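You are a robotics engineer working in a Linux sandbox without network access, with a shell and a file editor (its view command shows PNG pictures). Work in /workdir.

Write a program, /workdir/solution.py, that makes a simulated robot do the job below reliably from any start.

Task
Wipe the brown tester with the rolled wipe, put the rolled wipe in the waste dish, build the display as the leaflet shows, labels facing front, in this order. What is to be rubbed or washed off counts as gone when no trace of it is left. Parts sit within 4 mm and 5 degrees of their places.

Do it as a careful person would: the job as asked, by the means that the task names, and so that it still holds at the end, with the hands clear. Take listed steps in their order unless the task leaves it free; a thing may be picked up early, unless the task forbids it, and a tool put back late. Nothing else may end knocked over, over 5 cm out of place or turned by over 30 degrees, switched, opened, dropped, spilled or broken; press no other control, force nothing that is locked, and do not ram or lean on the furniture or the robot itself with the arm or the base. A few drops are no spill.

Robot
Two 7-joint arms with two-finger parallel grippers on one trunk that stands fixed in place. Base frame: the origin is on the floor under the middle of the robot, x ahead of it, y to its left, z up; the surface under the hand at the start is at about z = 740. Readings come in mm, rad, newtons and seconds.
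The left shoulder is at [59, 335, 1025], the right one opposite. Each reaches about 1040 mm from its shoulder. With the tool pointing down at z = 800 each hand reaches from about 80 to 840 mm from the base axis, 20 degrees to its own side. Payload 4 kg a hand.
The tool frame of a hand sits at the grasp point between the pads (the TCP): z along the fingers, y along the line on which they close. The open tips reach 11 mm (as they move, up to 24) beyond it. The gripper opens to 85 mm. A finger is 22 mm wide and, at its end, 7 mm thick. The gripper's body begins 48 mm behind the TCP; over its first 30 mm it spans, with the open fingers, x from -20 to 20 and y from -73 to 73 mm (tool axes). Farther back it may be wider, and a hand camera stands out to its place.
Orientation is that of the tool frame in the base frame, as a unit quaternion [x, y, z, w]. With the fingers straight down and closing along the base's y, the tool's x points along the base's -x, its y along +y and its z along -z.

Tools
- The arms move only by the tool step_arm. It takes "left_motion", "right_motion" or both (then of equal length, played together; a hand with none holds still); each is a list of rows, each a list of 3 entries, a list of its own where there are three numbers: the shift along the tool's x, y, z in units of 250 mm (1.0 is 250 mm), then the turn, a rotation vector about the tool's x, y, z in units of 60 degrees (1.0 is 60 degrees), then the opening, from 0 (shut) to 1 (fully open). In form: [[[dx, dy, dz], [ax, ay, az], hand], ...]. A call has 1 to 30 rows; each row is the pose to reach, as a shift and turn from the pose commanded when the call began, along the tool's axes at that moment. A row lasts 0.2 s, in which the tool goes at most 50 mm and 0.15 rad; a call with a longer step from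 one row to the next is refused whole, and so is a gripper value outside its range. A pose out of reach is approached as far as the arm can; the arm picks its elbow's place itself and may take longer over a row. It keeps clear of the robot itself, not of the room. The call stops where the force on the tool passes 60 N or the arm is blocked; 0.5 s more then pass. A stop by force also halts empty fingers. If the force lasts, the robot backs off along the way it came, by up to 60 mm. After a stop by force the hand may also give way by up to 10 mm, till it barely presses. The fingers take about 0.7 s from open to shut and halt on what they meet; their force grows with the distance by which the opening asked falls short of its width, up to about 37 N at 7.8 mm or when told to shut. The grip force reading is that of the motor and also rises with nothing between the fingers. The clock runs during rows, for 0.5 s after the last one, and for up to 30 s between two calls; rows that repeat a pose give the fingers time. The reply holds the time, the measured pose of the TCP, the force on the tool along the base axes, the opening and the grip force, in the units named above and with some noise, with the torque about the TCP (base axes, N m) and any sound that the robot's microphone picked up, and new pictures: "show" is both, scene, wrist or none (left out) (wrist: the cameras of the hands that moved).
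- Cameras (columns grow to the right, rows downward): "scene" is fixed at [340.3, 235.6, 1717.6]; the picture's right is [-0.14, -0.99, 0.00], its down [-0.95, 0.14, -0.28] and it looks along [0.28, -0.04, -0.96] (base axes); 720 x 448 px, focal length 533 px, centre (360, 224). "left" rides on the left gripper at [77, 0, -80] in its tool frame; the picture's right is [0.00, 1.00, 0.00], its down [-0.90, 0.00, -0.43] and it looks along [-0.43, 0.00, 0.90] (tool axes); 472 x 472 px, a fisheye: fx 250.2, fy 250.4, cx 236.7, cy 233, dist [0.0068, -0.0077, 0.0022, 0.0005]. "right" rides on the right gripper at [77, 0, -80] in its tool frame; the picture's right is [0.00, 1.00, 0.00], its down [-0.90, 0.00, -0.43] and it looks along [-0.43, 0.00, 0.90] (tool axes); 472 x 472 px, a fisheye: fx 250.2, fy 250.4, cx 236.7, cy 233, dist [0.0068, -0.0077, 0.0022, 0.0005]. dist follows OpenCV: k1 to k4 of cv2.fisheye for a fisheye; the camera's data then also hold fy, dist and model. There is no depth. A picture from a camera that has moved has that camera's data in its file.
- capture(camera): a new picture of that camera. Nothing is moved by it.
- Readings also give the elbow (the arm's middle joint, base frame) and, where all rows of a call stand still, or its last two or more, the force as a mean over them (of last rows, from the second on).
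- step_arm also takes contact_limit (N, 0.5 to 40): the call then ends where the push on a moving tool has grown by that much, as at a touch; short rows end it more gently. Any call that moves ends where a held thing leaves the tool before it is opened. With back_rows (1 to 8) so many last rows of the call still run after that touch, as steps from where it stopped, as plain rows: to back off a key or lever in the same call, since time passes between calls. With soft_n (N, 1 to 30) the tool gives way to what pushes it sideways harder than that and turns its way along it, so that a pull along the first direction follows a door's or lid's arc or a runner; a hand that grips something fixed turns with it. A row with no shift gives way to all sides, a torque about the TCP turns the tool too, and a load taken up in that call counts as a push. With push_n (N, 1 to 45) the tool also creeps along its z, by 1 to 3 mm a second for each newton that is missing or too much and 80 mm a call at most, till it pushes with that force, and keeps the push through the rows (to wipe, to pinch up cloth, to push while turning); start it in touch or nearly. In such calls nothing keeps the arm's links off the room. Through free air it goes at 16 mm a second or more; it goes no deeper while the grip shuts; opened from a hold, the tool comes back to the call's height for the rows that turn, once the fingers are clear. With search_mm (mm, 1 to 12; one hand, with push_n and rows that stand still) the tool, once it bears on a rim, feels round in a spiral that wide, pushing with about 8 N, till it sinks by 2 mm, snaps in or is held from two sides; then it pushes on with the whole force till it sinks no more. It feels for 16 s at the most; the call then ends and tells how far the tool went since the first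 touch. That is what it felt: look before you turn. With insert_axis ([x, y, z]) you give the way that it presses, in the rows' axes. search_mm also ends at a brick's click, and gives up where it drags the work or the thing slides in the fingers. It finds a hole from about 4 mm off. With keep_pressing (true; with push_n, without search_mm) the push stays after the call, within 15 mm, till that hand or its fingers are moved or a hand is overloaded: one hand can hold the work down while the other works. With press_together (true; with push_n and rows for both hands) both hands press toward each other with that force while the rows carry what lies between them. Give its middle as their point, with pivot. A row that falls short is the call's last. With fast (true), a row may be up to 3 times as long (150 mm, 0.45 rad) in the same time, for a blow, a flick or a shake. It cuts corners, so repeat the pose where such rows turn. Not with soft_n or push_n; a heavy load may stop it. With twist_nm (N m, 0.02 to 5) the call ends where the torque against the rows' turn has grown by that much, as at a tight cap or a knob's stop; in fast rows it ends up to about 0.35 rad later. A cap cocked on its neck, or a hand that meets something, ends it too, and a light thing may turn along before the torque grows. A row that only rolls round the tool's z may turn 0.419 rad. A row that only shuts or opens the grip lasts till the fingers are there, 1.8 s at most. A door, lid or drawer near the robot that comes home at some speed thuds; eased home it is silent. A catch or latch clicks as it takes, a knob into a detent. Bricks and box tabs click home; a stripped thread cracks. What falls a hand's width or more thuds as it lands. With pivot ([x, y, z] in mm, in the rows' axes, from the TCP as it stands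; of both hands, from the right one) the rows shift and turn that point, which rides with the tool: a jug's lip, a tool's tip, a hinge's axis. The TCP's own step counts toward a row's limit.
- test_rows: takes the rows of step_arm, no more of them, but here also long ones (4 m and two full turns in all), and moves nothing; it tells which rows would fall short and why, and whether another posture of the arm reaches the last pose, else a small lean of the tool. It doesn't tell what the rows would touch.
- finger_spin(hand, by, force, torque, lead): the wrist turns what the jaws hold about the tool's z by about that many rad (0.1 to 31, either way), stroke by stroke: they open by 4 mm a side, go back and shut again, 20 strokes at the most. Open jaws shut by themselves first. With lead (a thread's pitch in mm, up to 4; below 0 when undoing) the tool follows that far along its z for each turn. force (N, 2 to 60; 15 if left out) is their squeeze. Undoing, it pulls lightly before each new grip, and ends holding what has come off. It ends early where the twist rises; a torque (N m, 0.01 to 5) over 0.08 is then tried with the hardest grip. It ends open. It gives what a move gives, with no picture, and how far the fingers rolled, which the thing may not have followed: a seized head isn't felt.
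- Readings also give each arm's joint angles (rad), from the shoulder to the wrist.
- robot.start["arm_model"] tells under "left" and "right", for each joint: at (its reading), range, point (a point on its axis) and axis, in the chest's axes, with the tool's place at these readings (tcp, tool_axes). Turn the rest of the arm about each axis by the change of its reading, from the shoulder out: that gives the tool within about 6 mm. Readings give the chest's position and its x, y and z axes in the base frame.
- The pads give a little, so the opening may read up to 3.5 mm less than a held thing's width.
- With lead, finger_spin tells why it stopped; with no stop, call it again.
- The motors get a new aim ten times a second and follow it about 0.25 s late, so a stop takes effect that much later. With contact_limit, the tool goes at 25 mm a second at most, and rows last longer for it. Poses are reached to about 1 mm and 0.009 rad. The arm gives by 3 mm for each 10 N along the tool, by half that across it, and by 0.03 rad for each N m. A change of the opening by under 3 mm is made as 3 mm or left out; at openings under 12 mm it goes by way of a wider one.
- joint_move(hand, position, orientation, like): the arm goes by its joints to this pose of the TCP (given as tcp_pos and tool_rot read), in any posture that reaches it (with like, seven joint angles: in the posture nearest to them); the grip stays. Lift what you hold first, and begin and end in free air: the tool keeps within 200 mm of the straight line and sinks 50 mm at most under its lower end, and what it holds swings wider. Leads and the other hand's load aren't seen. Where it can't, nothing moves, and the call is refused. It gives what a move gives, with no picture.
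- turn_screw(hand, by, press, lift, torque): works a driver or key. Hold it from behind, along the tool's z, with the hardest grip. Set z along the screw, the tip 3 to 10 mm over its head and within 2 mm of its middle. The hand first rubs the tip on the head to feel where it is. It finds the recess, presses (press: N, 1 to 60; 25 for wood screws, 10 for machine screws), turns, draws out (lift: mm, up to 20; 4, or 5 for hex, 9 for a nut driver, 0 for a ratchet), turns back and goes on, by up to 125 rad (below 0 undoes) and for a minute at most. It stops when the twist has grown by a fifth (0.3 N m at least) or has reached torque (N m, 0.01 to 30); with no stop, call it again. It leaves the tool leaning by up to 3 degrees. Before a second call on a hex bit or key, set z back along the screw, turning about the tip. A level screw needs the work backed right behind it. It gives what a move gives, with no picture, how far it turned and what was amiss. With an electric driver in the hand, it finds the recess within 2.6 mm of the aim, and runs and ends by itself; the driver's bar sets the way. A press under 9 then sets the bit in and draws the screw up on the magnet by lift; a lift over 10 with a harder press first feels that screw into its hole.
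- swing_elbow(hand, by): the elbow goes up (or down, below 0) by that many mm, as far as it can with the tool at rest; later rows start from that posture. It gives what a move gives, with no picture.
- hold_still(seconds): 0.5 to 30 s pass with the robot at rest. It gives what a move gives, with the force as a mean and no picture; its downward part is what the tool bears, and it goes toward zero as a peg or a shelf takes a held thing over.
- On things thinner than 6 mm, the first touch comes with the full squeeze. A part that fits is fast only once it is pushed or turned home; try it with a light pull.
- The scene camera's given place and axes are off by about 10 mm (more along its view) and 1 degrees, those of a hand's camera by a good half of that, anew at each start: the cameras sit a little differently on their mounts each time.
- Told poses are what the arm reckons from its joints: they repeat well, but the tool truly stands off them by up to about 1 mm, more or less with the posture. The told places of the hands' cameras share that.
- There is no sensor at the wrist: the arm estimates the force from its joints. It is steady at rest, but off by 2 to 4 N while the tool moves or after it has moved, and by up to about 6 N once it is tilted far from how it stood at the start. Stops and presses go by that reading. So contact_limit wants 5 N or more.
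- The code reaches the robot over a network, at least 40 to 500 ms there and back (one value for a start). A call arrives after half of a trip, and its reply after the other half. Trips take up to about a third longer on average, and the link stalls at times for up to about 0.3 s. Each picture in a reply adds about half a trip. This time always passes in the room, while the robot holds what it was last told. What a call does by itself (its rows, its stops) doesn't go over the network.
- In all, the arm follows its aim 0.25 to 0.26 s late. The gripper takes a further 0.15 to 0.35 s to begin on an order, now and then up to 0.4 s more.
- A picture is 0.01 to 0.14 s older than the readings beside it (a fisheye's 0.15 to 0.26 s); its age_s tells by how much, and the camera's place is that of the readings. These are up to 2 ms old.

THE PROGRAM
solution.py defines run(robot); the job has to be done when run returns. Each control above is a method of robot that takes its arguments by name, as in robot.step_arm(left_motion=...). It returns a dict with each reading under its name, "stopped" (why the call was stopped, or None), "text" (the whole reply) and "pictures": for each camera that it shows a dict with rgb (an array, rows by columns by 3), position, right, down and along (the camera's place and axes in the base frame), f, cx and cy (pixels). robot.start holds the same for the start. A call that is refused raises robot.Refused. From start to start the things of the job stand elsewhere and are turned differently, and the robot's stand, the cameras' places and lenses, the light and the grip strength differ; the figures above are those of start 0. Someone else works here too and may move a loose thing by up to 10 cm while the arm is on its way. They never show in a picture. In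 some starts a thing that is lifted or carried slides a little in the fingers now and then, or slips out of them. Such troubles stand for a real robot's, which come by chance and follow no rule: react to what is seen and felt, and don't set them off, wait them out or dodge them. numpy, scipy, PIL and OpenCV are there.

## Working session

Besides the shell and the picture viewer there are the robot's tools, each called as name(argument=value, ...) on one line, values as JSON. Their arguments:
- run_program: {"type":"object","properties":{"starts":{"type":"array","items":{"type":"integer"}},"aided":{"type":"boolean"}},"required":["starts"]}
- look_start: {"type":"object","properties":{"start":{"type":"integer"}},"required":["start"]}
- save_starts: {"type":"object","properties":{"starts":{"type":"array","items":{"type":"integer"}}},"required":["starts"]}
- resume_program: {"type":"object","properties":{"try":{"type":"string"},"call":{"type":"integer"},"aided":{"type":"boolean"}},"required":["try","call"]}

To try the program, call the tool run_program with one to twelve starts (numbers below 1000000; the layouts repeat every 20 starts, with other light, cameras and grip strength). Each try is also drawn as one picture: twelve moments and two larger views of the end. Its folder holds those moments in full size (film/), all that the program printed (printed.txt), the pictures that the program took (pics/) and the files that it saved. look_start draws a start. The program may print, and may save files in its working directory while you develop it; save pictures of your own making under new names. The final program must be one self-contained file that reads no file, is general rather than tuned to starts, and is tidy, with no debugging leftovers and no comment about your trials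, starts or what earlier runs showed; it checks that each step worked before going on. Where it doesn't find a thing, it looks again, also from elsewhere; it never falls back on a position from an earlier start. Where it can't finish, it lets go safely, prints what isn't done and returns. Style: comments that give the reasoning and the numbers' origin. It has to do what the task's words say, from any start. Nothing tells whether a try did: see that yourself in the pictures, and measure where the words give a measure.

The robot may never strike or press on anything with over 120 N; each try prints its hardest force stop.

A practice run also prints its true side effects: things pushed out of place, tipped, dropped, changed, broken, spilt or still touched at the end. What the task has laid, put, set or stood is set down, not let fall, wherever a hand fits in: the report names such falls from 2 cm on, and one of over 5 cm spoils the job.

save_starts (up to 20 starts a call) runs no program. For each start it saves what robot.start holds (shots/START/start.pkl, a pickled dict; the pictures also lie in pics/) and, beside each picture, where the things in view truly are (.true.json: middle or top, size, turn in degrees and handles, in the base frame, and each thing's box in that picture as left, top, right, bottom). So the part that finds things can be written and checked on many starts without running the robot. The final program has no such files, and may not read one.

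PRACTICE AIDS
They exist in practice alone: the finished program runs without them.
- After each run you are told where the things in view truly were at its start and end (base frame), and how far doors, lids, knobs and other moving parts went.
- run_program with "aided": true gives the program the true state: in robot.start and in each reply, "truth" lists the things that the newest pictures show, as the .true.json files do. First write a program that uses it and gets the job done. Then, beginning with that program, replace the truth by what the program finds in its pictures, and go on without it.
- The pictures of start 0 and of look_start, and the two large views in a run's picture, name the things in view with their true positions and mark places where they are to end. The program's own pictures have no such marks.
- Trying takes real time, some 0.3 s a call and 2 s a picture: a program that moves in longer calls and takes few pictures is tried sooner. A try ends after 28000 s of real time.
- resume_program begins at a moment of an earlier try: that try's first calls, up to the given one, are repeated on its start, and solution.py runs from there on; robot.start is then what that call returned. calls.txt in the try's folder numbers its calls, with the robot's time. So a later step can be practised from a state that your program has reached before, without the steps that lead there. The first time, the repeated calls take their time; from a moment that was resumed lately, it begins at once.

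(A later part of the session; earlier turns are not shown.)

```bash
cd /workdir; cat src/d_motion.py
```

```text
# ---------------------------------------------------------------------------
# Motion. Link lengths, shoulders and joint limits are those of arm_model.
# ---------------------------------------------------------------------------

UPPER_ARM, FOREARM, HAND_LENGTH = 420.8, 314.4, 309.5
FULL_STRETCH = UPPER_ARM + FOREARM - 6
JOINT_LIMITS = np.array([3.054, 2.199, 3.054, 2.53, 3.054, 2.042, 3.054])
CAMERA_AT = np.array([77.0, 0, -80])
DOWN = np.diag([1.0, -1, -1])  # fingers down, camera on the +x side
# The table, the leaflet, which leans away from x = 835 on, and the robot's own chest.
ROOM = [box((460, 1300), 1000, (0, TABLE)), box((830, 900), 1000, (0, 790)), box((890, 1300), 1000, (0, 950)),
        box(100, 400, (0, 1100))]


class Trouble(Exception):
    """A step went wrong in a way that another try may mend."""


class NoWay(Trouble):
    """No free way leads an arm to a pose."""

    def __init__(self, arm, point):
        super().__init__(f"the {arm.name} arm has no free way to {point.round()}")
        self.arm = arm


class Moved(Trouble):
    """A thing is not where it was."""

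    def __init__(self, thing):
        super().__init__(f"the {thing.name} is not where it was")
        self.thing = thing


class Dropped(Moved):
    """A thing has slipped out of the fingers."""


class Thing:
    """Something on the table. `spread` is how freely it stands (see Fit)."""

    def __init__(self, name, shape, pose, spread, views=()):
        self.name, self.shape, self.pose, self.spread = name, shape, pose, spread
        self.views = list(views)  # the pictures that show it where it now is
        self.least_support = 0.32  # one close picture gives 0.4 to 0.8 on the thing, under 0.3 beside it
        self.facing = 0  # for a tester: the evidence that its label is on its -y side
        self.colours = None  # for a tester: those of its body and of its cap

    @property
    def has_fallen(self):
        return self.pose.tilt > 10


class Arm:
    """One arm. All poses are in a frame common to both: as told, plus `bias`."""

    def __init__(self, name, readings):
        self.name, self.side = name, 1 if name == "left" else -1
        self.shoulder = np.array([60, 335.4 * self.side, 1024.7])
        self.bias = np.zeros(3)
        self.load = self.hold = self.grip = None  # the thing in the fingers, its pose in tool axes, the grip
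        self.read(readings)
        self.aim, self.opening = self.pose, 85

    def read(self, reply):
        def own(reading):
            return np.array(reply[f"{self.name}_{reading}"], float)

        self.pose = Pose(own("tcp_pos") + self.bias, Rotation.from_quat(own("tool_rot")).as_matrix())
        self.joints, self.elbow, self.gap = own("joint angles"), own("elbow"), float(own("opening"))
        self.force = own("ft_force")
        if self.load:
            self.load.pose = self.pose * self.hold

    def motion(self, offsets):
        """Rows for step_arm, in its units of 250 mm, 60 degrees and the full opening."""
        return {f"{self.name}_motion": [[(d[:3] / 250).tolist(), (d[3:] / np.radians(60)).tolist(),
                                         float(self.opening / 85)] for d in offsets]}

    def solids(self):
        """The hand with the wrist, the forearm and the upper arm."""
        found = [(self.pose, hand_boxes(self.gap) + WRIST_BOXES)]
        for end in (self.pose.at((0, 0, -HAND_LENGTH)), self.shoulder):
            along = Rotation.align_vectors([end - self.elbow], [Z])[0].as_matrix()
            found.append((Pose(self.elbow, along), [box(55, 55, (-50, np.linalg.norm(end - self.elbow) + 45))]))
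        return found

    def body(self):
        """The hand and its load, as solids in tool axes."""
        if self.load:
            return [(Pose(), hand_boxes(self.gap) + WRIST_BOXES), (self.hold, self.load.shape.boxes)]
        return [(Pose(), hand_boxes(self.opening) + WRIST_BOXES)]

    def outward(self, point):
        return unit((point - self.shoulder) * FLAT)

    def leaning(self, point, camera_turn, lean):
        """Fingers down at a point, with the wrist leaning back toward the shoulder."""
        outward = self.outward(point)
        return turn(np.cross(outward, Z), lean) @ turn(Z, azimuth(outward) + camera_turn) @ DOWN

    def resting(self, x, outward, z):
        """An easy pose on the arm's own side."""
        point = np.array([x, outward * self.side, z], float)
        return Pose(point, self.leaning(point, 60 * self.side, 0))

    def stretch(self, pose):
        return np.linalg.norm(pose.p - HAND_LENGTH * pose.R[:, 2] - self.shoulder)

    def within_reach(self, pose):
        """The pose, leaned back about its TCP as far as the arm's length asks."""
        for _ in range(30):
            excess = self.stretch(pose) - FULL_STRETCH
            if excess < 0.3:
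                break
            pose = pose.turned(turn(unit(np.cross(self.shoulder - pose.p, pose.R[:, 2])), excess / 5.4))
        return pose

    def links(self, poses, swivel=33):
        """The axes of upper arm and forearm for each pose. The robot holds its elbow about 33 degrees outward."""
        reach = np.array([pose.at((0, 0, -HAND_LENGTH)) for pose in poses]) - self.shoulder
        length, ahead = np.linalg.norm(reach, axis=1, keepdims=True), unit(reach)
        up = unit(Z - ahead[:, 2:] * ahead)
        out = np.cos(np.radians(swivel)) * up + self.side * np.sin(np.radians(swivel)) * np.cross(up, ahead)
        cosine = np.minimum((UPPER_ARM ** 2 - FOREARM ** 2 + length ** 2) / (2 * length * UPPER_ARM), 0.9999)
        upper = cosine * ahead + np.sqrt(1 - cosine ** 2) * out
        fore = unit(reach - UPPER_ARM * upper)
        hinge = unit(np.cross(upper, fore))
        return [np.stack([np.cross(hinge, link), hinge, link], 2) for link in (upper, fore)]

    def postures(self, poses):
        """Joint angles for each pose: shoulder and wrist are both z-y-z Euler joints."""
        def euler(M):
            return [np.arctan2(M[:, 1, 2], M[:, 0, 2]), np.arccos(np.clip(M[:, 2, 2], -1, 1)),
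                    np.arctan2(M[:, 2, 1], -M[:, 2, 0])]

        upper, fore = self.links(poses)
        elbow = np.arccos((upper[:, :, 2] * fore[:, :, 2]).sum(1))
        wrist = fore.transpose(0, 2, 1) @ np.array([pose.R for pose in poses]) * (-1, -1, 1)
        angles = np.stack([*euler(upper), elbow, *euler(wrist)], 1)
        return angles * ((-1, 1, 1, 1, 1, 1, 1) if self.side > 0 else (1, 1, -1, 1, -1, 1, -1))

    def strain(self, poses, onward=False):
        """0 for an easy pose, growing toward the joints' ends, infinite beyond them.

        With `onward` the poses are a way that starts from the joints as they stand. A way
        may come nearer to the ends than a planned pose, so that such a pose can be reached.
        """
        angles = self.postures(poses)
        if onward:
            angles = np.unwrap(np.vstack([self.joints, angles]), axis=0)[1:]
        room = np.column_stack([JOINT_LIMITS[3:] - np.abs(angles[:, 3:]), np.abs(angles[:, 5])])
        stretch = np.array([self.stretch(pose) for pose in poses])
        cost = (np.maximum(1 - room / (0.4, 0.8, 0.3, 0.9, 0.7), 0) ** 2).sum(1)
        cost += np.maximum(1 - (FULL_STRETCH - stretch) / 30, 0) ** 2
        least = np.array([0.06, 0.25, 0.08, 0.25, 0.18]) * (0.6 if onward else 1)
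        return np.where((room > least).all(1) & (stretch < FULL_STRETCH + 0.5), cost, np.inf)


def straight(start, end, step=25, angle=0.14):
    """Rows from one pose to another; a row may go 50 mm and 0.15 rad at most."""
    d = start.offset(end)
    count = int(max(np.linalg.norm(d[:3]) / step, np.linalg.norm(d[3:]) / angle)) + 1
    return [start.toward(end, (k + 1) / count) for k in range(count)]


def chain(poses, step=25):
    return [row for a, b in zip(poses, poses[1:]) for row in straight(a, b, step)]


def lean_and_yaw(R):
    """Splits an orientation into the lean from straight down and the turn about the fingers."""
    lean = unit(np.cross(R[:, 2], Z)) * np.arccos(np.clip(-R[2, 2], -1, 1))
    return lean, azimuth((spin(lean).T @ R)[:, 0])


def righting(pose, about):
    """Rows that turn a leaning tool about a point until its fingers are down."""
    return chain([pose.turned(spin(-lean_and_yaw(pose.R)[0] * k), about) for k in np.linspace(0, 1, 5)])


def routes(arm, start, goal):
    """Ways from start to goal, easiest first: up, across (perhaps along a lane near the robot), down.

    A load is carried low, and over the table.
    """
    (lean_a, yaw_a), (lean_b, yaw_b) = lean_and_yaw(start.R), lean_and_yaw(goal.R)
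    # The last joint can't pass the place where the camera faces the shoulder.
    roll = np.degrees(arm.joints[6] - arm.postures([goal])[0, 6]) * arm.side
    sweep = roll + wrap(yaw_b - yaw_a - roll)
    turning_rows = (abs(sweep) + np.degrees(np.linalg.norm(lean_b - lean_a))) / 7.5
    (xa, ya, za), (xb, yb, zb) = start.p, goal.p
    lanes = itertools.product((585, 540) if arm.load else (585, 500, 420),
                              ((ya, yb), ((ya + yb) / 2, yb), (ya, (ya + yb) / 2)))
    tracks = [[(xa, ya), (xb, yb)]] + [[(xa, ya), (x, y1), (x, y2), (xb, yb)] for x, (y1, y2) in lanes]
    plans = [np.array([start.p, goal.p])] + [np.insert(track, 2, max(za, zb) + rise, axis=1)
                                             for rise in (0, 25, 50, 80, 115, 155, 200) for track in tracks]

    def marks(points):
        return np.r_[0, np.cumsum(np.linalg.norm(np.diff(points, axis=0), axis=1) + 1e-6)]

    for plan in sorted(plans, key=lambda plan: marks([start.p, *plan, goal.p])[-1] + 3 * bool(arm.load) * plan[:, 2].max()):
        along = marks(plan)
        shares = np.linspace(0, 1, int(max(along[-1] / 25, turning_rows)) + 2)
        points = np.transpose([np.interp(shares * along[-1], along, column) for column in plan.T])
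        across = [Pose(point, spin(lean_a + (lean_b - lean_a) * k) @ turn(Z, yaw_a + sweep * k) @ DOWN)
                  for point, k in zip(points, shares)]
        rows = [start, *straight(start, across[0]), *across[1:], *straight(across[-1], goal)]
        yield chain([arm.within_reach(row) for row in rows], 45)


class Mover:
    """Moves the arms among the things that are known so far."""

    def __init__(self, robot):
        self.robot = robot
        self.left, self.right = self.arms = Arm("left", robot.start), Arm("right", robot.start)
        self.things, self.room = {}, ROOM

    def other(self, arm):
        return self.right if arm is self.left else self.left

    def holder(self, thing):
        return next((arm for arm in self.arms if arm.load is thing), None)

    def solids(self, arm=None, skip=()):
        """The things, and the arm other than `arm`, as solids."""
        found = [(thing.pose, thing.shape.boxes) for thing in self.things.values() if thing not in skip]
        return found + self.other(arm).solids() if arm else found

    def gaps(self, arm, poses):
        return clearance(poses, arm.body(), [(Pose(), self.room), *self.solids(arm, [arm.load])])

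    def call(self, control, **arguments):
        reply = getattr(self.robot, control)(**arguments)
        for arm in self.arms:
            arm.read(reply)
        for arm in self.arms:
            if arm.load and arm.gap < arm.grip.width / 2:
                thing, arm.load = arm.load, None
                for each in self.arms:
                    each.aim = each.pose
                raise Dropped(thing)
        return reply

    def play(self, paths, **options):
        """Plays rows of poses, one list for each arm. Returns whether a touch ended them."""
        count = max(map(len, paths.values()))
        paths = {arm: path + path[-1:] * (count - len(path)) for arm, path in paths.items()}
        done = 0
        while done < count:
            offsets = {arm: np.array([arm.aim.offset(row) for row in path[done:done + 30]])
                       for arm, path in paths.items()}
            # A call's turn is kept under half a circle, where a rotation vector would flip.
            size = min(np.cumprod(np.linalg.norm(d[:, 3:], axis=1) < 2.9).sum() for d in offsets.values())
            motions = {key: rows for arm in paths for key, rows in arm.motion(offsets[arm][:size]).items()}
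            reply = self.call("step_arm", **motions, **options)
            done += size
            short = [arm for arm, path in paths.items()
                     if (np.abs(path[done - 1].offset(arm.pose)) > (8, 8, 8, 0.1, 0.1, 0.1)).any()]
            for arm, path in paths.items():
                arm.aim = arm.pose if reply["stopped"] or arm in short else path[done - 1]
            if reply["stopped"]:
                if "as was asked" in reply["stopped"]:
                    return True
                if "left the tool" in reply["stopped"]:
                    self.call("hold_still", seconds=1.5)  # the fingers shut, which tells who lost the thing
                raise Trouble(reply["stopped"])
            if short:
                raise NoWay(short[0], paths[short[0]][-1].p)
        return False

    def move(self, arm, pose, step=25, **options):
        return self.play({arm: straight(arm.aim, pose, step) + [pose]}, **options)

    def set_opening(self, arm, opening):
        arm.opening = opening
        self.play({arm: [arm.aim]})

    def settle(self, arm, pose, step=25):
        """Goes to a pose and works off most of the mm or so by which the arm misses it."""
        for _ in range(3):
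            self.move(arm, pose, step)
            if np.linalg.norm(arm.pose.at([0, 0, 60]) - pose.at([0, 0, 60])) < 0.6:
                break
            arm.aim = arm.aim.toward(arm.pose, 0.6)

    def lift(self, arm, rise, way=Z):
        rows = straight(arm.aim, arm.aim + rise * way, 15)
        self.play({arm: chain([arm.aim, *map(arm.within_reach, rows)])})

    def route(self, arm, goal):
        """The easiest way that keeps 25 mm from everything, or else the roomiest.

        Near its two ends a way may be as tight as they are.
        """
        ends = self.gaps(arm, [arm.aim, goal])
        best, least = None, np.inf
        for rank, rows in enumerate(routes(arm, arm.aim, goal)):
            if least < 0.1 + 0.005 * rank:
                break
            strain = arm.strain(rows, onward=True)
            strain = strain[np.isfinite(strain).argmax():]
            if np.isinf(strain).any():
                continue
            from_ends = np.linalg.norm([[row.p - end.p for end in (arm.aim, goal)] for row in rows], axis=2)
            wanted = np.minimum((ends + 0.12 * from_ends).min(1), 25)
            lack = (np.maximum(wanted - self.gaps(arm, rows), 0) / np.maximum(wanted, 4)).max()
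            cost = lack + 0.25 * (strain.max() - strain[[0, -1]].max()) + 0.005 * rank
            if lack < 0.5 and cost < least:
                best, least = rows, cost
        if best is None:
            raise NoWay(arm, goal.p)
        return best

    def travel(self, arm, goal):
        if (np.abs(arm.aim.offset(goal)) < (4, 4, 4, 0.05, 0.05, 0.05)).all():
            self.move(arm, goal)
            return
        if arm.joints[5] < 0:  # `postures` doesn't hold for a wrist that is bent backward
            rows = righting(arm.aim, (arm.load or arm).pose.p)
            if clearance(rows, arm.body(), self.other(arm).solids()).min() < 15:
                self.park(self.other(arm))
            self.play({arm: rows})
        self.play({arm: self.route(arm, goal) + [goal]})

    def lean_into(self, arm, goal, about):
        """Comes to a pose with the fingers down first, and then leaning about a point.

        With the elbow at its highest the wrist simply bends backward. From any
        other place the elbow would swing far out and end at its joints' limits.
        """
        rows = righting(goal, about)[::-1]
        self.travel(arm, rows[0])
        if len(rows) > 6:
            self.call("swing_elbow", hand=arm.name, by=300)
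        self.play({arm: chain([*rows, goal])})

    def go_by_joints(self, arm, pose):
        """To a pose in free air, in the usual posture."""
        with contextlib.suppress(self.robot.Refused):
            self.call("joint_move", hand=arm.name, position=(pose.p - arm.bias).tolist(),
                      orientation=Rotation.from_matrix(pose.R).as_quat().tolist(),
                      like=arm.postures([pose])[0].tolist())
            arm.aim = pose

    def park(self, arm):
        """Out of the other arm's way, high over the table's front corner. Only the wipe is taken along."""
        if arm.load and arm.load.shape is not WIPE:
            return
        pose = arm.resting(560 if arm.load else 450, 520, 1010)
        if np.linalg.norm(arm.aim.p - pose.p) > 30:
            self.travel(arm, pose)
        # The elbow drifts from move to move; here there is room to bring it back.
        if not arm.load and np.abs(arm.joints - arm.postures([pose])[0]).max() > 0.4:
            self.go_by_joints(arm, pose)

    def unwind(self, arm):
        """Frees an arm that finds no way on. At z = 1130 a swinging load clears all that is on the table."""
        pose = arm.resting(520, 300, 1130)
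        with contextlib.suppress(NoWay):
            self.park(self.other(arm))
        rows = [arm.within_reach(row) for row in straight(arm.aim, arm.aim + (pose.p[2] - arm.aim.p[2]) * Z)]
        if self.gaps(arm, rows).min() > min(self.gaps(arm, [arm.aim])[0] - 2, 8):
            with contextlib.suppress(NoWay):
                self.play({arm: chain([arm.aim, *rows])})
        if arm.pose.p[2] > pose.p[2] - 60:
            self.go_by_joints(arm, pose)
```

```bash
cd /workdir; cat src/e_finder.py
```

```text
# ---------------------------------------------------------------------------
# Finding the things and keeping track of them.
# ---------------------------------------------------------------------------

FOUND = 0.42  # over several pictures a shape has a support of 0.5 and more on its thing, 0.2 to 0.4 elsewhere
STANDING, SLOTTED, LYING = (3, 3, 0.3, 0.1, 0.1, 6), (3, 3, 0.3, 3, 0.1, 3), (4, 5, 4, 4, 5, 6)  # spreads, see Fit
# A tester's colour as the log ratio of body to cap, which no light, camera or dust changes by more than 0.3.
TINTS = {TALL: {"pink": (-0.28, -0.95, -0.76), "teal": (-1.21, -0.53, -0.54), "orange": (-0.07, -0.5, -1.07)},
         SHORT: {"brown": (-0.72, -1, -1.32), "grey": (0.27, 0.22, 0.11)}}
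PAPER_LABELS = {"orange": 89, "brown": 78}  # the heights of their upper edges; the other labels are printed on
# Where the holders and the dish are on the parts' board, as seen from the header.
BOARD = {"first cheek": (CHEEK, -45, -49.5), "second cheek": (CHEEK, 45, -97), "rail": (RAIL, 0, -144.5),
         "dish": (DISH, 30, -198.5)}
# Each label has a patch that differs between front and back (a barcode, a fruit, beans): colour
# channel, heights, angles, heights of a plain band, and the log ratio above which it is the back.
MARKS = {"pink": (1, (74, 78, 82), (-21, -17, 17, 21), (91, 94), 0.45),
         "teal": (0, (79, 81, 83), (-21, -17, 17, 21), (91, 94), 0.45),
         "orange": (2, (55, 58, 61), (-6, 0, 6), (44, 46), -0.35),
         "grey": (1, (66, 68, 70), (-19, -15, 15, 19), (78, 82), 0.33),
         "brown": (2, (38, 40, 42), (-18, 0, 18), (52, 55), -0.16)}


class Finder(Mover):
    """Looks with the hand cameras: the right one serves the tray, the left one the parts' board."""

    def __init__(self, robot):
        super().__init__(robot)
        self.mounts = {arm.name: Pose() for arm in self.arms}
        self.homes = []  # where the testers stood at first

    def snap(self, arm):
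        """A picture is up to 0.26 s old, so it is taken after a row at rest."""
        picture = self.call("step_arm", show="wrist", **arm.motion([np.zeros(6)]))["pictures"][arm.name]
        view = View(arm.name, picture, [(arm.pose, hand_boxes(arm.gap)), *self.other(arm).solids()], self.mounts)
        view.told += arm.bias
        return view

    def look(self, arm, thing, points, bearing, elevation, distance):
        """A picture of some points of a thing, from as near to the given side as the arm gets."""
        middle, solids = points.mean(0), self.solids(arm, [thing, arm.load])
        # The picture is free from 30 degrees before the tool's z (10 with a load) to 25 behind it.
        centre, width = ((8, 0), (8, 25)) if arm.load else ((-8, 0), (18, 25))
        poses, costs = [], []
        for swing, rise in itertools.product((0, 20, -20, 45, -45), (0, 12, 25)):
            back = turn(Z, bearing + swing) @ turn(Y, -elevation - rise) @ X
            eye = middle + distance * back
            loss = (swing / 40) ** 2 + (rise / 20) ** 2 + 4 * (1 - in_sight(eye, points, solids).mean())
            for share, yaw in itertools.product((0, 0.4, 0.7, 1), range(0, 360, 30)):
                R = turn(unit(np.cross(Z, back)), (90 - elevation - rise) * share) @ turn(Z, yaw) @ DOWN
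                pose = arm.within_reach(Pose(eye - R @ CAMERA_AT, R))
                ray = pose.local(middle) - CAMERA_AT
                off = (np.degrees(np.arctan2(ray[:2], ray[2])) - centre) / width
                poses.append(pose)
                costs.append(loss + off @ off + np.linalg.norm(arm.aim.offset(pose)[3:]) / 4)
        costs = np.array(costs) + 5 * arm.strain(poses)
        free = (k for k in np.argsort(costs) if costs[k] < 9 and self.gaps(arm, [poses[k]])[0] > 25)
        for k in itertools.islice(free, 8):
            with contextlib.suppress(NoWay):
                self.travel(arm, poses[k])
                return self.snap(arm)
        raise NoWay(arm, middle)

    def look_around(self, arm, thing, point):
        """Up to three pictures of the surroundings of a point."""
        views = []
        for swing, elevation in ((-65, 55), (0, 65), (65, 55)):
            with contextlib.suppress(NoWay):
                views.append(self.look(arm, thing, point[None], azimuth(-arm.outward(point)) + swing, elevation, 290))
        return views or self.sweep(arm)

    def sweep(self, arm):
        """Six pictures of the arm's own half of the table, from over 100 mm above everything."""
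        views, middle = [], 135 + 295 * arm.side
        self.park(self.other(arm))
        for x, y, camera_turn, lean in ((520, 190, 90, 0), (570, 20, 80, 5), (540, -160, 90, 10),
                                        (600, -30, 0, 5), (560, -100, -80, 10), (450, 40, -90, 20)):
            point = np.array([x, middle + y * arm.side, 1000.0])
            self.travel(arm, arm.within_reach(Pose(point, arm.leaning(point, camera_turn * arm.side, lean))))
            views.append(self.snap(arm))
        return views

    def calibrated_sweep(self, arm, base=None):
        """A sweep, and pictures of the base with the hand turned three ways to calibrate the camera."""
        for _ in range(3):
            views = self.sweep(arm)
            if base is None:
                base = search(BASE, views, (640, 100, TABLE), (150, 300), np.arange(-178, 0, 4), 1, cell=3)[0][0]
            for camera_turn in (-100, 0, 100):
                R = arm.leaning(base.p, camera_turn * arm.side, 20)
                self.travel(arm, arm.within_reach(Pose(base.p - R @ (CAMERA_AT + (-55, 0, 295)), R)))
                views.append(self.snap(arm))
            mount, base, sightings = calibrate(views, base)
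            if sightings >= 3:
                self.mounts[arm.name] = mount
                return views, base
            base = None
        raise Trouble("the display's base was not found")

    def confirmed(self, shape, views, guesses, skip=()):
        """Those guesses that fit the pictures and are not inside a known thing, best first."""
        solids, (low, high) = self.solids(skip=skip), shape.boxes[0]
        core = [(Pose((low + high) / 2 * FLAT + (high[2] - 10) * Z), [box(1, 1, 1)])]
        fits = []
        for guess in guesses:
            spread = SLOTTED if isinstance(shape, Plate) else LYING if guess.tilt > 1 else STANDING
            fits.append((Fit(shape, guess, views, spread, solids), spread))
        chosen = []
        for fit, spread in sorted(fits, key=lambda entry: -entry[0].support):
            if fit.support > FOUND and fit.count > 40 and clearance([fit.pose], core, solids)[0] > 4:
                chosen.append(Thing(None, shape, fit.pose, spread, views))
                solids.append((fit.pose, shape.boxes))
        return chosen

    def guesses(self, shape, views, centre, reach, keep, skip=()):
        radius = np.linalg.norm(shape.level_edges()[0][:, :2], axis=1).max()
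        yaws = np.arange(-180, 180 if shape is CHEEK else 0, np.clip(250 / radius, 2, 15))
        return [pose for pose, _ in search(shape, views, centre, reach, yaws, keep, self.solids(skip=skip))]

    def seek(self, shape, views, centre, reach, keep):
        return self.confirmed(shape, views, self.guesses(shape, views, centre, reach, keep))

    def ring_colour(self, tester, depths, skip=()):
        """A tester's mean colour at some depths under its top."""
        heights, solids = tester.shape.height - np.array(depths), self.solids(skip=skip)
        colours, weights = zip(*(skin_colour(tester.shape, tester.pose, view, heights, range(0, 360, 20), solids)
                                 for view in tester.views))
        return np.average(colours, 0, np.add(weights, 1e-9)) + 1

    def is_called(self, candidate, name, skip=()):
        """Upright testers of one shape are told apart by their colour."""
        if candidate.shape not in TINTS:
            return True
        seen = np.log(self.ring_colour(candidate, (40, 34), skip) / self.ring_colour(candidate, (4, 2), skip))
        misses = {key: np.linalg.norm(seen - tint) for key, tint in TINTS[candidate.shape].items()}
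        return misses[name] == min(misses.values()) < 0.9

    def enter(self, name, candidates):
        thing = next((each for each in candidates if not each.name and self.is_called(each, name)), None)
        if not thing:
            raise Trouble(f"the {name} was not found")
        if thing.shape in TINTS:
            cap = self.ring_colour(thing, (4, 2))
            thing.colours = cap * np.exp(TINTS[thing.shape][name]), cap
        thing.name, self.things[name] = name, thing

    def find_tray_things(self, views):
        centre, reach = (650, self.things["base"].pose.p[1] - 290, TRAY), (190, 260)
        for shape, names in TINTS.items():
            candidates = self.seek(shape, views, centre, reach, 8)
            for name in names:
                self.enter(name, candidates)
        self.enter("wipe", self.seek(WIPE, views, centre, reach, 6))

    def find_board_things(self, views):
        """The parts are packed with their print toward the robot."""
        self.enter("header", self.seek(HEADER, views, (650, self.things["base"].pose.p[1] + 310, TRAY), (190, 260), 3))
        header = self.things["header"].pose
        for name, (shape, x, y) in BOARD.items():
            place = standing(*header.p, header.yaw) * standing(x, y, 0, 0)
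            guesses = [place * standing(0, dy, 0, yaw) for dy in (0, 3, -3) for yaw in (0, 180)[:1 + (shape is CHEEK)]]
            self.enter(name, self.confirmed(shape, views, guesses) or self.seek(shape, views, place.p, (110, 110), 25))

    def survey(self):
        """Calibrates both cameras and finds everything."""
        self.things = {}
        self.room = [*ROOM, box((460, 900), 1000, (0, 900))]  # nothing on the table is taller than 160 mm
        for arm in self.arms:
            with contextlib.suppress(NoWay):
                self.park(arm)
        right_views, right_base = self.calibrated_sweep(self.right)
        left_views, base = self.calibrated_sweep(self.left, right_base)
        # The arms reckon up to 3 mm apart; the left one's frame is made the common one.
        shift = base.p - right_base.p
        self.right.bias += shift
        self.right.aim += shift
        self.right.pose += shift
        for view in right_views:
            view.told += shift
        self.things["base"] = Thing("base", BASE, base, STANDING)
        for arm, views, find in ((self.left, left_views, self.find_board_things),
                                 (self.right, right_views, self.find_tray_things)):
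            known = dict(self.things)
            try:
                find(views)
            except Trouble:
                self.things = known
                find(self.sweep(arm) + self.look_around(arm, None, np.array([650, base.p[1] + 300 * arm.side, 800])))
        self.room = ROOM
        self.homes = [self.things[name].pose.p for name in POCKETS]

    def refit(self, thing, views, spread=None):
        """Whether new pictures show the thing about where it is thought to be; its pose is refined."""
        spread, solids = spread or thing.spread, self.solids(skip=[thing])
        fit = Fit(thing.shape, thing.pose, views, spread, solids)
        if fit.support < thing.least_support or fit.count < 20:
            return False
        if thing.views and np.linalg.norm(fit.pose.p - thing.pose.p) < 4:
            views = thing.views[-9:] + views
            fit = Fit(thing.shape, thing.pose, views, spread, solids, (2, 1.5, 1, 1))
        thing.pose, thing.views = fit.pose, views
        return True

    def nearest_arm(self, thing):
        """The arm to look with: an empty one, if there is one."""
        return min(self.arms, key=lambda arm: (bool(arm.load), -arm.side * (thing.pose.p[1] - 60)))

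    def relocate(self, thing, views, reach, skip):
        """Searches the pictures for a thing near its last place: upright or, for a tester, fallen over."""
        (x, y, _), shape = thing.pose.p, thing.shape
        guesses = []
        for level in (TRAY, TABLE):
            guesses += self.guesses(shape, views, (x, y, level), (reach, reach), 8, skip)
        if isinstance(shape, Oval):
            guesses += tumbled(shape, thing.colours, PAPER_LABELS.get(thing.name, 0), views, (x, y), reach)
            guesses += [self.things["base"].pose * SEATS[name].pose for name in TINTS[shape]]
        for found in self.confirmed(shape, views, guesses, skip):
            if found.has_fallen or self.is_called(found, thing.name, skip):
                thing.pose, thing.spread, thing.views, thing.facing = found.pose, found.spread, views, 0
                return True
        return False

    def find_again(self, thing):
        """Looks for a thing that is not where it was, first nearby, then farther out.

        In falling it may have upset testers near it, so those are looked at too.
        """
        arm = self.nearest_arm(thing)
        self.park(self.other(arm))
        arm.opening = arm.opening if arm.load else 85
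        views = self.look_around(arm, thing, thing.pose.p * FLAT + (TRAY + 50) * Z)
        near = [each for each in map(self.things.get, POCKETS) if each not in (thing, self.left.load, self.right.load)
                and np.linalg.norm(each.pose.p - thing.pose.p) < 200]
        missing = []
        for each in [thing, *near]:
            fit = Fit(each.shape, each.pose, views, each.spread, self.solids(skip=[thing, each]))
            if fit.support < FOUND and (each is thing or fit.count > 60):
                missing.append(each)
            elif each is thing:
                thing.pose, thing.views = fit.pose, views
                thing.least_support *= 0.8  # a false alarm: in this light its edges are faint
        for reach in (115, 200, 330):
            for each in list(missing):
                if self.relocate(each, views, reach, missing):
                    missing.remove(each)
            if thing not in missing:
                return
            views = views + self.sweep(arm if reach < 200 else self.other(arm))
        raise Trouble(f"the {thing.name} can't be found")

    def read_label(self, thing, views):
        """Adds the pictures' evidence on which side is the front, and turns the pose to match."""
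        channel, heights, angles, plain, limit = MARKS[thing.name]
        for view, side in itertools.product(views, (1, -1)):
            (mark, a), (band, b) = (skin_colour(thing.shape, thing.pose, view, rows, np.add(angles, -90 * side),
                                                self.solids(skip=[thing])) for rows in (heights, plain))
            if min(a, b) > 0.2:
                thing.facing += side * min(a, b) * np.clip((limit - np.log(mark[channel] / band[channel])) / 0.2, -1, 1)
        if thing.facing < 0:
            thing.pose, thing.facing = thing.pose.turned(turn(Z, 180)), -thing.facing

    def settle_label(self, thing):
        """Looks at the tester's wide sides until it is clear which one bears the label."""
        arm = self.nearest_arm(thing)
        for elevation in (35, 50, 25):
            for side in sorted((1, -1), key=lambda side: -side * thing.pose.R[0, 1]):
                if thing.facing > 0.6:
                    return
                _, heights, angles, plain, _ = MARKS[thing.name]
                patch = thing.shape.surface(np.array([*heights, *plain])[:, None], np.add(angles, -90 * side))
                with contextlib.suppress(NoWay):
                    self.park(self.other(arm))
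                    view = self.look(arm, thing, thing.pose.at(patch.reshape(-1, 3)),
                                     azimuth(-side * thing.pose.R[:, 1]), elevation, 200)
                    if not self.refit(thing, [view]):
                        raise Moved(thing)
                    self.read_label(thing, [view])
```

```bash
cd /workdir; cat src/f_job.py
```

```text
# ---------------------------------------------------------------------------
# Grips.
# ---------------------------------------------------------------------------

PINCH = np.array([0, 0, 12.0])  # the middle of the pads, in tool axes
FINGERTIP = np.array([-11, 0, 24.0])  # the corner of the shut fingers that faces away from the camera


def tool_axes(yaw, tilt):
    """Fingers down, then tilted about the line on which they close."""
    return turn(Z, yaw) @ DOWN @ turn(Y, tilt)


class Grip:
    """The tool's pose in a thing's axes, the width gripped and the opening to come in with.

    The hand comes from the thing's top or, `end_on`, along its own fingers.
    `wobble` is how far the thing can tip toward a finger.
    """

    def __init__(self, point, R, width, play, cost=0, on_tool=PINCH, end_on=False, wobble=0.3):
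        self.pose, self.width, self.opening = Pose(point - R @ on_tool, R), width, width + play
        self.cost, self.back, self.wobble = cost, -R[:, 2] if end_on else Z, wobble
        self.boxes = hand_boxes(self.opening) + WRIST_BOXES

    def backed(self, distance):
        return self.pose + distance * self.back


def grips_for(shape):
    """Plates are taken by their faces, testers from above, and the wipe by a pinch of its top."""
    tilts = (0, 12, -12, 24, -24, 36, -36)
    if shape is WIPE:
        return [Grip(np.array([x, 0, 7]), tool_axes(yaw, tilt), 3, 35, (tilt / 35) ** 2, FINGERTIP)
                for x, yaw in ((-10, 0), (10, 180)) for tilt in (30, 42, 54)]
    if isinstance(shape, Plate):
        spots = {CHEEK: [(28, 92)], HEADER: [(x, 86) for x in (0, 25, -25, 50, -50)],
                 RAIL: [(x, 31) for x in (0, 25, -25)]}[shape]
        return [Grip(np.array([x, 0, z]), tool_axes(yaw, tilt), shape.thickness, 9.5, (x / 60) ** 2 + (tilt / 35) ** 2)
                for x, z in spots for yaw in (0, 180) for tilt in tilts]
    z = {TALL: 131, SHORT: 95}[shape]  # where the sides are parallel
    grips = [Grip(z * Z, tool_axes(yaw, tilt), shape.width(z, yaw), play, cost + (tilt / 35) ** 2)
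             for yaw, play, cost in ((0, 18, 0.3), (90, 16, 0), (180, 18, 0.3), (270, 16, 0)) for tilt in tilts]
    # Aslant across its middle, a lying tester can be stood up by one hand.
    return grips + [Grip(68 * Z, tool_axes(yaw, tilt), shape.width(72, yaw), 20, (tilt / 35) ** 2, end_on=True)
                    for yaw in (90, 270) for tilt in (45, -45, 58, -58)]


def loose_grips(shape):
    """Grips from all sides, for a thing that has fallen or is passed from hand to hand."""
    if isinstance(shape, Oval):
        return [Grip(z * Z, tool_axes(yaw, side * tilt), shape.width(z, yaw), play, end_on=True,
                     cost=((z - 55) / 50) ** 2 + 2 * np.sin(np.radians(2 * yaw)) ** 2 + 20 / play)
                for z in (30, 50, 70, shape.height - 15) for yaw in np.arange(0, 360, 22.5)
                for side in (1, -1) for tilt in (50, 70, 90, 110, 130) for play in (20, 8)]
    grips, middle = [], shape.face.mean(0)
    for point, tilt in itertools.product(shape.face[::5], range(0, 360, 30)):
        pair = [Grip(point, tool_axes(yaw, sign * tilt), shape.thickness, 14, np.linalg.norm(point - middle) / 60,
                     end_on=True) for yaw, sign in ((0, 1), (180, -1))]
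        if clearance([pair[0].pose], [(Pose(), pair[0].boxes)], [(Pose(), shape.boxes)])[0] > 5:
            grips += pair
    # Lying flat, a plate is taken from edge to edge where it is narrow, with the fingertips as deep as it is thick.
    width, places = {CHEEK: (45, (-40,)), RAIL: (32, (0, 35, -35, 70, -70)), HEADER: (0, ())}[shape]
    for x, side, yaw, tilt, spare in itertools.product(places, (90, -90), (0, 180), (0, 20, -20), (0.3, 1.5)):
        grips.append(Grip(np.array([x, 0, width / 2]), turn(X, side) @ tool_axes(yaw, tilt), width, 12,
                          abs(x) / 70 + abs(tilt) / 20 + spare, end_on=True, wobble=2,
                          on_tool=np.array([0, 0, finger_length(width) + 11 * np.tan(np.radians(abs(tilt)))
                                            + spare - shape.thickness / 2])))
    return grips


def fit_beside(grips, others):
    """What it costs to take a thing by each grip with other hands on it. Hands meet best at a right angle."""
    hands = [(other.pose, other.boxes) for other in others]
    costs = np.zeros(len(grips))
    for k, grip in enumerate(grips):
        angles = np.degrees([np.arccos(np.clip(grip.pose.R[:, 2] @ other.pose.R[:, 2], -1, 1)) for other in others])
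        gap = clearance([grip.pose, grip.backed(30), grip.backed(60)], [(Pose(), grip.boxes)], hands, 20).min()
        costs[k] = (((angles - 90) / 40) ** 2).sum() + 3 * (1 - gap / 20) ** 2 if gap > 5 else np.inf
    return costs


# ---------------------------------------------------------------------------
# Picking and placing.
# ---------------------------------------------------------------------------

EDGE_ON = (0.3, 2, 0.3, 2, 0.1, 2)  # seen from the hand above it, a plate shows only how it stands sideways
STRIP_X = 510  # between the table's edge and the base


class Builder(Finder):
    """Carries things from where they are to where they belong."""

    def __init__(self, robot):
        super().__init__(robot)
        self.doubts = []  # what was done but didn't pass its check
        self.failed = []  # tool poses at which a pick went wrong

    def insist(self, step, *arguments):
        """Runs a step, and again after whatever went wrong in it has been looked into."""
        trouble = None
        for _ in range(8):
            try:
                if trouble:
                    self.recover(trouble)
                return step(*arguments)
            except (Trouble, self.robot.Refused) as new_trouble:
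                trouble = new_trouble
        raise Trouble(str(trouble))

    def recover(self, trouble):
        """Gets the hands out of contact, and finds what has gone missing."""
        if isinstance(trouble, Dropped):
            thing = trouble.thing
            thing.pose, thing.views = standing(*thing.pose.p[:2], TRAY, thing.pose.yaw), []
        for arm in self.arms:
            gaps = self.gaps(arm, [arm.aim, arm.aim + 40 * Z])
            emptied = not arm.load and arm.gap < 5
            if emptied or gaps[0] < min(gaps[1], 12):
                self.lift(arm, 40)
            if emptied:  # only now, or the opening fingers would push what lies under them
                self.set_opening(arm, 30)
        if isinstance(trouble, NoWay):
            self.unwind(trouble.arm)
        if isinstance(trouble, Moved) and not self.holder(trouble.thing):
            self.find_again(trouble.thing)

    def grip_costs(self, arm, thing, seat, grips):
        """How awkward each grip is with the thing at that seat; infinite where it won't do."""
        tools = [seat.pose * grip.pose for grip in grips]
        costs = np.maximum(arm.strain(tools), arm.strain([tool + seat.hover for tool in tools]))
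        costs += [grip.cost / 2 if tool.R[2, 2] < -0.4 else np.inf for grip, tool in zip(grips, tools)]
        solids = [(Pose(), self.room), *self.solids(skip=[thing, arm.load, self.other(arm).load])]
        for k in np.isfinite(costs).nonzero()[0]:
            gap = clearance([tools[k], seat.pose * grips[k].backed(25)], [(Pose(), grips[k].boxes)], solids, 14).min()
            costs[k] += 3 * (1 - gap / 14) ** 2 if gap > 1.5 else np.inf
        return costs

    def pick_costs(self, arm, thing, grips):
        """The same where the thing now is, with a surcharge on grips like those that have failed."""
        costs = self.grip_costs(arm, thing, Seat(thing.pose), grips)
        for tool in self.failed:
            offsets = np.array([tool.offset(thing.pose * grip.pose) for grip in grips]) / np.repeat((15, 0.3), 3)
            costs += 2 * np.exp(-(offsets ** 2).sum(1))
        return costs

    def stops(self, thing):
        """Free places to stand a tester: the strip of table before the base, and the testers' first places."""
        if not isinstance(thing.shape, Oval):
            return []
        middle = self.things["base"].pose.p[1]
        points = [(STRIP_X, middle + shift, TABLE) for shift in (0, 70, -70)] + self.homes
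        poses = [standing(*point, yaw) for point in points for yaw in range(0, 360, 30)]
        gaps = clearance(poses, [(Pose(), thing.shape.boxes)], self.solids(skip=[thing]))
        return [Seat(pose) for pose, gap in zip(poses, gaps) if gap > 10]

    def plan(self, thing, seats):
        """The arm, the grip and the seat for the next carry of a thing toward one of some seats.

        Where no grip serves at both ends, a tester is first stood elsewhere to be gripped
        anew. Failing that, the thing is taken any way, to be handed over; then there is no seat.
        """
        grips, arms = grips_for(thing.shape), [arm for arm in self.arms if not arm.load]

        def costs_at(seat):
            return np.array([self.grip_costs(arm, thing, seat, grips) for arm in arms])

        here, there = np.array([self.pick_costs(arm, thing, grips) for arm in arms]), list(map(costs_at, seats))
        options = [((here + costs).min() + np.linalg.norm(seat.pose.p - thing.pose.p) / 500, here + costs, grips, seat)
                   for costs, seat in zip(there, seats)]
        if min(option[0] for option in options) > 4 and np.isfinite(here).any():
            for stop in self.stops(thing):
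                between = costs_at(stop)
                cost = (here + between).min() + (between + np.min(there, 0)).min() + 3
                options.append((cost, here + between, grips, stop))
        if min(option[0] for option in options) > (7 if thing.has_fallen else 12) and len(arms) == 2:
            loose = loose_grips(thing.shape)
            costs = np.array([self.pick_costs(arm, thing, loose) for arm in arms])
            options.append((costs.min() + 6, costs, loose, None))
        cost, costs, grips, seat = min(options, key=lambda option: option[0])
        if np.isinf(cost):
            raise Trouble(f"no grip takes the {thing.name} to its place")
        arm, grip = np.unravel_index(costs.argmin(), costs.shape)
        return arms[arm], grips[grip], seat

    def sighted(self, arm, thing):
        """Whether the arm's own camera finds the thing before its fingers."""
        slotted = isinstance(thing.shape, Plate) and thing.spread is SLOTTED
        if slotted:
            thing.views = []  # it may rock in its holder
        return self.refit(thing, [self.snap(arm)], EDGE_ON if slotted else None)

    def grasp(self, arm, thing, grip):
        """Looks from 60 mm off and again before the fingers shut, in case the thing was moved."""
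        arm.opening, start = grip.opening, arm.within_reach(thing.pose * grip.backed(60))
        self.travel(arm, start)
        if (self.sighted(arm, thing) and not self.move(arm, thing.pose * grip.pose, 20, contact_limit=12)
                and self.sighted(arm, thing)):
            self.settle(arm, thing.pose * grip.pose)
            self.set_opening(arm, 0)
            if max(grip.width - 4.5, grip.width / 2) < arm.gap < grip.width + 3:  # the pads give by up to 3.5 mm
                arm.load, arm.hold, arm.grip = thing, grip.pose.inverse(), grip
                return
            self.set_opening(arm, grip.opening)
        self.move(arm, start, 15)
        raise Moved(thing)

    def pick(self, arm, thing, grip, rise=45):
        self.park(self.other(arm))
        self.failed.append(thing.pose * grip.pose)
        self.grasp(arm, thing, grip)
        self.failed.pop()
        way = Z if thing.has_fallen else thing.pose.R[:, 2]  # a plate leans in its holder
        self.move(arm, arm.within_reach(arm.aim + rise * way), rise / 3.5)

    def release(self, arm, opening=None):
        way, arm.load = arm.load.pose.R @ arm.grip.back, None
        self.set_opening(arm, opening or arm.grip.opening)
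        self.lift(arm, 60, way)

    def meeting(self, giver, grip):
        """Where to hold a load for the other hand's grip, and its cost: the hands form a V over the table."""
        taker, held = self.other(giver), giver.hold.inverse()
        a, b = held.R[:, 2], grip.pose.R[:, 2]
        down, across = unit(a + b), unit(b - a) * giver.side
        level = np.array([np.cross(down, across), across, -down])
        turns = [turn(Z, yaw) @ turn(Y, pitch) @ turn(X, roll) @ level for yaw, pitch, roll in
                 itertools.product(range(-40, 41, 20), (0, -25, -50), (0, 20, -20))]
        points = itertools.product((520, 580), (-60, 60, 180), (920, 980, 1040))
        poses = [Pose(point - R @ (held.p + grip.pose.p) / 2, R) for point in points for R in turns]
        costs = np.array([(pose.p[2] - TABLE) / 300 for pose in poses])
        for arm, tool in ((giver, held), (taker, grip.pose), (taker, grip.backed(60))):
            costs += arm.strain([pose * tool for pose in poses])
        body = [(Pose(), giver.load.shape.boxes), (held, giver.grip.boxes), (grip.backed(30), grip.boxes)]
        gaps = clearance(poses, body, [(Pose(), self.room), *self.solids(skip=[giver.load])], 50)
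        costs += np.where(gaps > 25, 1 - gaps / 50, np.inf)
        return costs.min(), poses[costs.argmin()]

    def hand_over(self, giver, seats):
        """Passes a load to the other hand: to a grip that serves, or else to one that leaves room for such a grip."""
        thing, taker = giver.load, self.other(giver)
        grips = grips_for(thing.shape)
        serving = {arm: np.min([self.grip_costs(arm, thing, seat, grips) for seat in seats], 0) for arm in self.arms}
        costs = serving[taker] + fit_beside(grips, [giver.grip])
        if np.isinf(costs.min()):
            grips, last = loose_grips(thing.shape), grips[serving[giver].argmin()]
            costs = fit_beside(grips, [giver.grip, last]) + [grip.cost + 9 * (grip.wobble > 1) for grip in grips]
        choices = [(*self.meeting(giver, grips[k]), k) for k in np.argsort(costs)[:12]]
        cost, pose, k = min(choices, key=lambda choice: choice[0] + costs[choice[2]])
        if taker.load or np.isinf(cost + costs[k]):
            raise Trouble(f"the {thing.name} can't be handed over")
        self.park(taker)
        self.travel(giver, pose * giver.hold.inverse())
        thing.spread = LYING
        self.measure_hold(giver)
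        self.grasp(taker, thing, grips[k])
        self.release(giver)
        self.park(giver)

    def anchored(self, view):
        """The view, shifted by the mm or so that it takes to agree with the base's known place."""
        base = self.things["base"]
        fit = Fit(BASE, base.pose, [view], (2, 2, 1, 0.2, 0.2, 0.2), self.solids(skip=[base]))
        if fit.count > 80 and fit.support > 0.32:
            view.told = base.pose * fit.pose.inverse() * view.told
        elif fit.count > 200 and fit.support < base.least_support:
            raise Moved(base)
        return view

    def side_view(self, arm, thing):
        """A plate is seen by its face, a tester from the front; both from a little to the arm's own side."""
        if isinstance(thing.shape, Oval):
            points = thing.shape.skin[::6, ::12].reshape(-1, 3)
            return self.look(arm, thing, thing.pose.at(points), 180 - 45 * arm.side, 30, 270)
        normal = thing.pose.R[:, 1] * -np.sign(thing.pose.R[:, 1] @ (1, -arm.side, 0))
        swing, elevation = (20, 35) if thing.shape is CHEEK else (-20, 22)
        points = thing.shape.edges[0]
        return self.look(arm, thing, thing.pose.at(points), azimuth(normal) + swing * arm.side, elevation, 260)

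    def two_views(self, arm, thing):
        """Pictures of a thing that is in or under a hand: one of each hand, if the other one gets there."""
        views, thing.views = [], []
        with contextlib.suppress(NoWay):
            views.append(self.side_view(self.other(arm), thing))
        return [self.anchored(view) for view in [*views, self.snap(arm)]]

    def gauge(self, arm, views):
        """The load's pose as the pictures show it. Between the pads it can swing, and slide by their length."""
        thing, wobble, closing = arm.load, arm.grip.wobble, np.abs(arm.hold.R[1])  # the fingers' line, in its axes
        # A plate lies flat against the pads, so its yaw is the tool's; a tester can roll between them.
        turning = wobble, wobble, 2.5 if isinstance(thing.shape, Oval) else 0.04
        spread = *(4 - 3.3 * closing), *(turning + 4 * closing)
        solids, pinch, fits = self.solids(skip=[thing]), arm.pose.at(PINCH), []
        for slide, swing in itertools.product(range(-7, 29, 7), range(-12, 13, 6)):
            guess = (thing.pose + -slide * Z).turned(turn(arm.pose.R[:, 1], swing), pinch)
            fit = Fit(thing.shape, guess, views, spread, solids, pivot=guess.local(pinch))
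            fits.append((fit.support - 0.004 * (abs(slide) + abs(swing)), fit))  # in doubt it has stayed put
        _, fit = max(fits, key=lambda entry: entry[0])
        if fit.support < thing.least_support or fit.count < 20:
            thing.least_support *= 0.8
            raise Trouble(f"the {thing.name} is not seen well in the fingers")
        return fit.pose

    def measure_hold(self, arm):
        views = self.two_views(arm, arm.load)
        arm.load.pose, arm.load.views = self.gauge(arm, views), views
        arm.hold = arm.pose.inverse() * arm.load.pose

    def place(self, arm, seat):
        """Measures how the load sits in the fingers and lowers it into its seat by touch."""
        thing = arm.load

        def tool(*shift):
            return seat.pose * Pose(shift) * arm.hold.inverse()

        for x, y in ((0, 0), (0, 0), (1, 0.5), (-1, -0.5), (-1, 0.5), (1, -0.5), (2, 0), (-2, 0), (0, 1.5), (0, -1.5)):
            self.travel(arm, arm.within_reach(tool(0, 0, 0) + seat.hover))
            self.measure_hold(arm)
            for rim, below in zip(seat.rims, (*seat.rims[1:], -12)):
                self.settle(arm, tool(x, y, rim + 4), 10)
                if self.move(arm, tool(x, y, below + 4), 8, contact_limit=8):
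                    break
            if thing.shape in (HEADER, RAIL):
                self.measure_hold(arm)  # caught at one end, it swings in the fingers without being felt
            if thing.pose.p[2] < seat.pose.p[2] + 3.5 and thing.pose.tilt < 4:
                thing.spread = SLOTTED if isinstance(thing.shape, Plate) else STANDING
                return self.release(arm)
            self.move(arm, arm.aim + (seat.pose.p[2] + seat.rims[0] + 12 - thing.pose.p[2]) * Z, 10)
        raise Trouble(f"the {thing.name} won't go in")

    def seat_for(self, arm, seats):
        """The best seat for a load as it is held, or else a stop, or else none."""
        for choices in (seats, self.stops(arm.load)):
            costs = [self.grip_costs(arm, arm.load, seat, [arm.grip])[0] for seat in choices]
            if np.isfinite(costs).any():
                return choices[np.argmin(costs)]

    def carry(self, thing, seats):
        """Brings a thing to one of some seats. It is looked at once it stands."""
        for _ in range(6):
            arm = self.holder(thing)
            if arm:
                seat = self.seat_for(arm, seats)
            else:
                arm, grip, seat = self.plan(thing, seats)
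                self.pick(arm, thing, grip)
            if not seat:
                self.hand_over(arm, seats + self.stops(thing))
                continue
            self.place(arm, seat)
            lean = 0.2 if thing.shape is RAIL else 3  # too low for its lean to show; the notches keep it upright
            if not self.refit(thing, self.two_views(arm, thing), (3, 3, 3, lean, 3, 3) if seat.rims[0] else STANDING):
                raise Moved(thing)
            if seat in seats:
                return
        raise Trouble(f"the {thing.name} doesn't get to its place")

    def is_seated(self, thing, mm=4, degrees=5):
        goal, middle = self.things["base"].pose * SEATS[thing.name].pose, np.mean(thing.shape.boxes, (0, 1))
        return (np.linalg.norm(thing.pose.at(middle) - goal.at(middle)) < mm
                and np.degrees(np.linalg.norm(goal.offset(thing.pose)[3:])) < degrees)

    def install(self, name):
        """Brings a part to its place in the display, and sets it again if it doesn't sit well."""
        thing, base = self.things[name], self.things["base"]
        for earlier in list(SEATS)[:list(SEATS).index(name)]:
            if self.things[earlier].has_fallen and not self.holder(thing):  # upset by a part that fell
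                self.install(earlier)
        # The pictures tell a place to about 1 mm and 1.5 degrees, so at first less is allowed than the task does.
        for limits in ((3.4, 3.2), (4, 4), (4, 5)):
            if name in MARKS and not thing.facing and (thing.has_fallen or self.holder(thing)):
                self.carry(thing, self.stops(thing))
            if name in MARKS and not self.holder(thing):
                self.settle_label(thing)
            self.carry(thing, [SEATS[name].on(base.pose)])
            base.least_support = 0  # from now on the parts hide and shade too much of it to tell that it has moved
            if self.is_seated(thing, *limits):
                return
        self.doubts.append(f"the {name} may not sit in its place")

    def review(self):
        """A last look at the whole display, from both sides."""
        parts, views = [self.things[name] for name in SEATS], []
        points = np.array([part.pose.at(np.mean(part.shape.boxes, (0, 1))) for part in parts])
        for arm in self.arms:
            self.park(self.other(arm))
            views += [self.anchored(self.look(arm, None, points, 180 - swing * arm.side, elevation, 300))
                      for swing, elevation in ((50, 35), (15, 50))]
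        for part in parts:
            part.views = []
            if not self.refit(part, views, STANDING) or not self.is_seated(part):
                self.doubts.append(f"the {part.name} may not sit in its place")

    def let_go(self):
        """Sets down whatever is held and takes the hands away."""
        for arm in self.arms:
            with contextlib.suppress(Trouble, self.robot.Refused):
                if arm.load and self.stops(arm.load):
                    self.carry(arm.load, self.stops(arm.load))
            with contextlib.suppress(Trouble, self.robot.Refused):
                if arm.load:
                    self.move(arm, arm.aim + (TABLE - arm.load.pose.p[2]) * Z, contact_limit=8)
                    self.release(arm)
        for arm in self.arms:
            with contextlib.suppress(Trouble, self.robot.Refused):
                self.park(arm)
```

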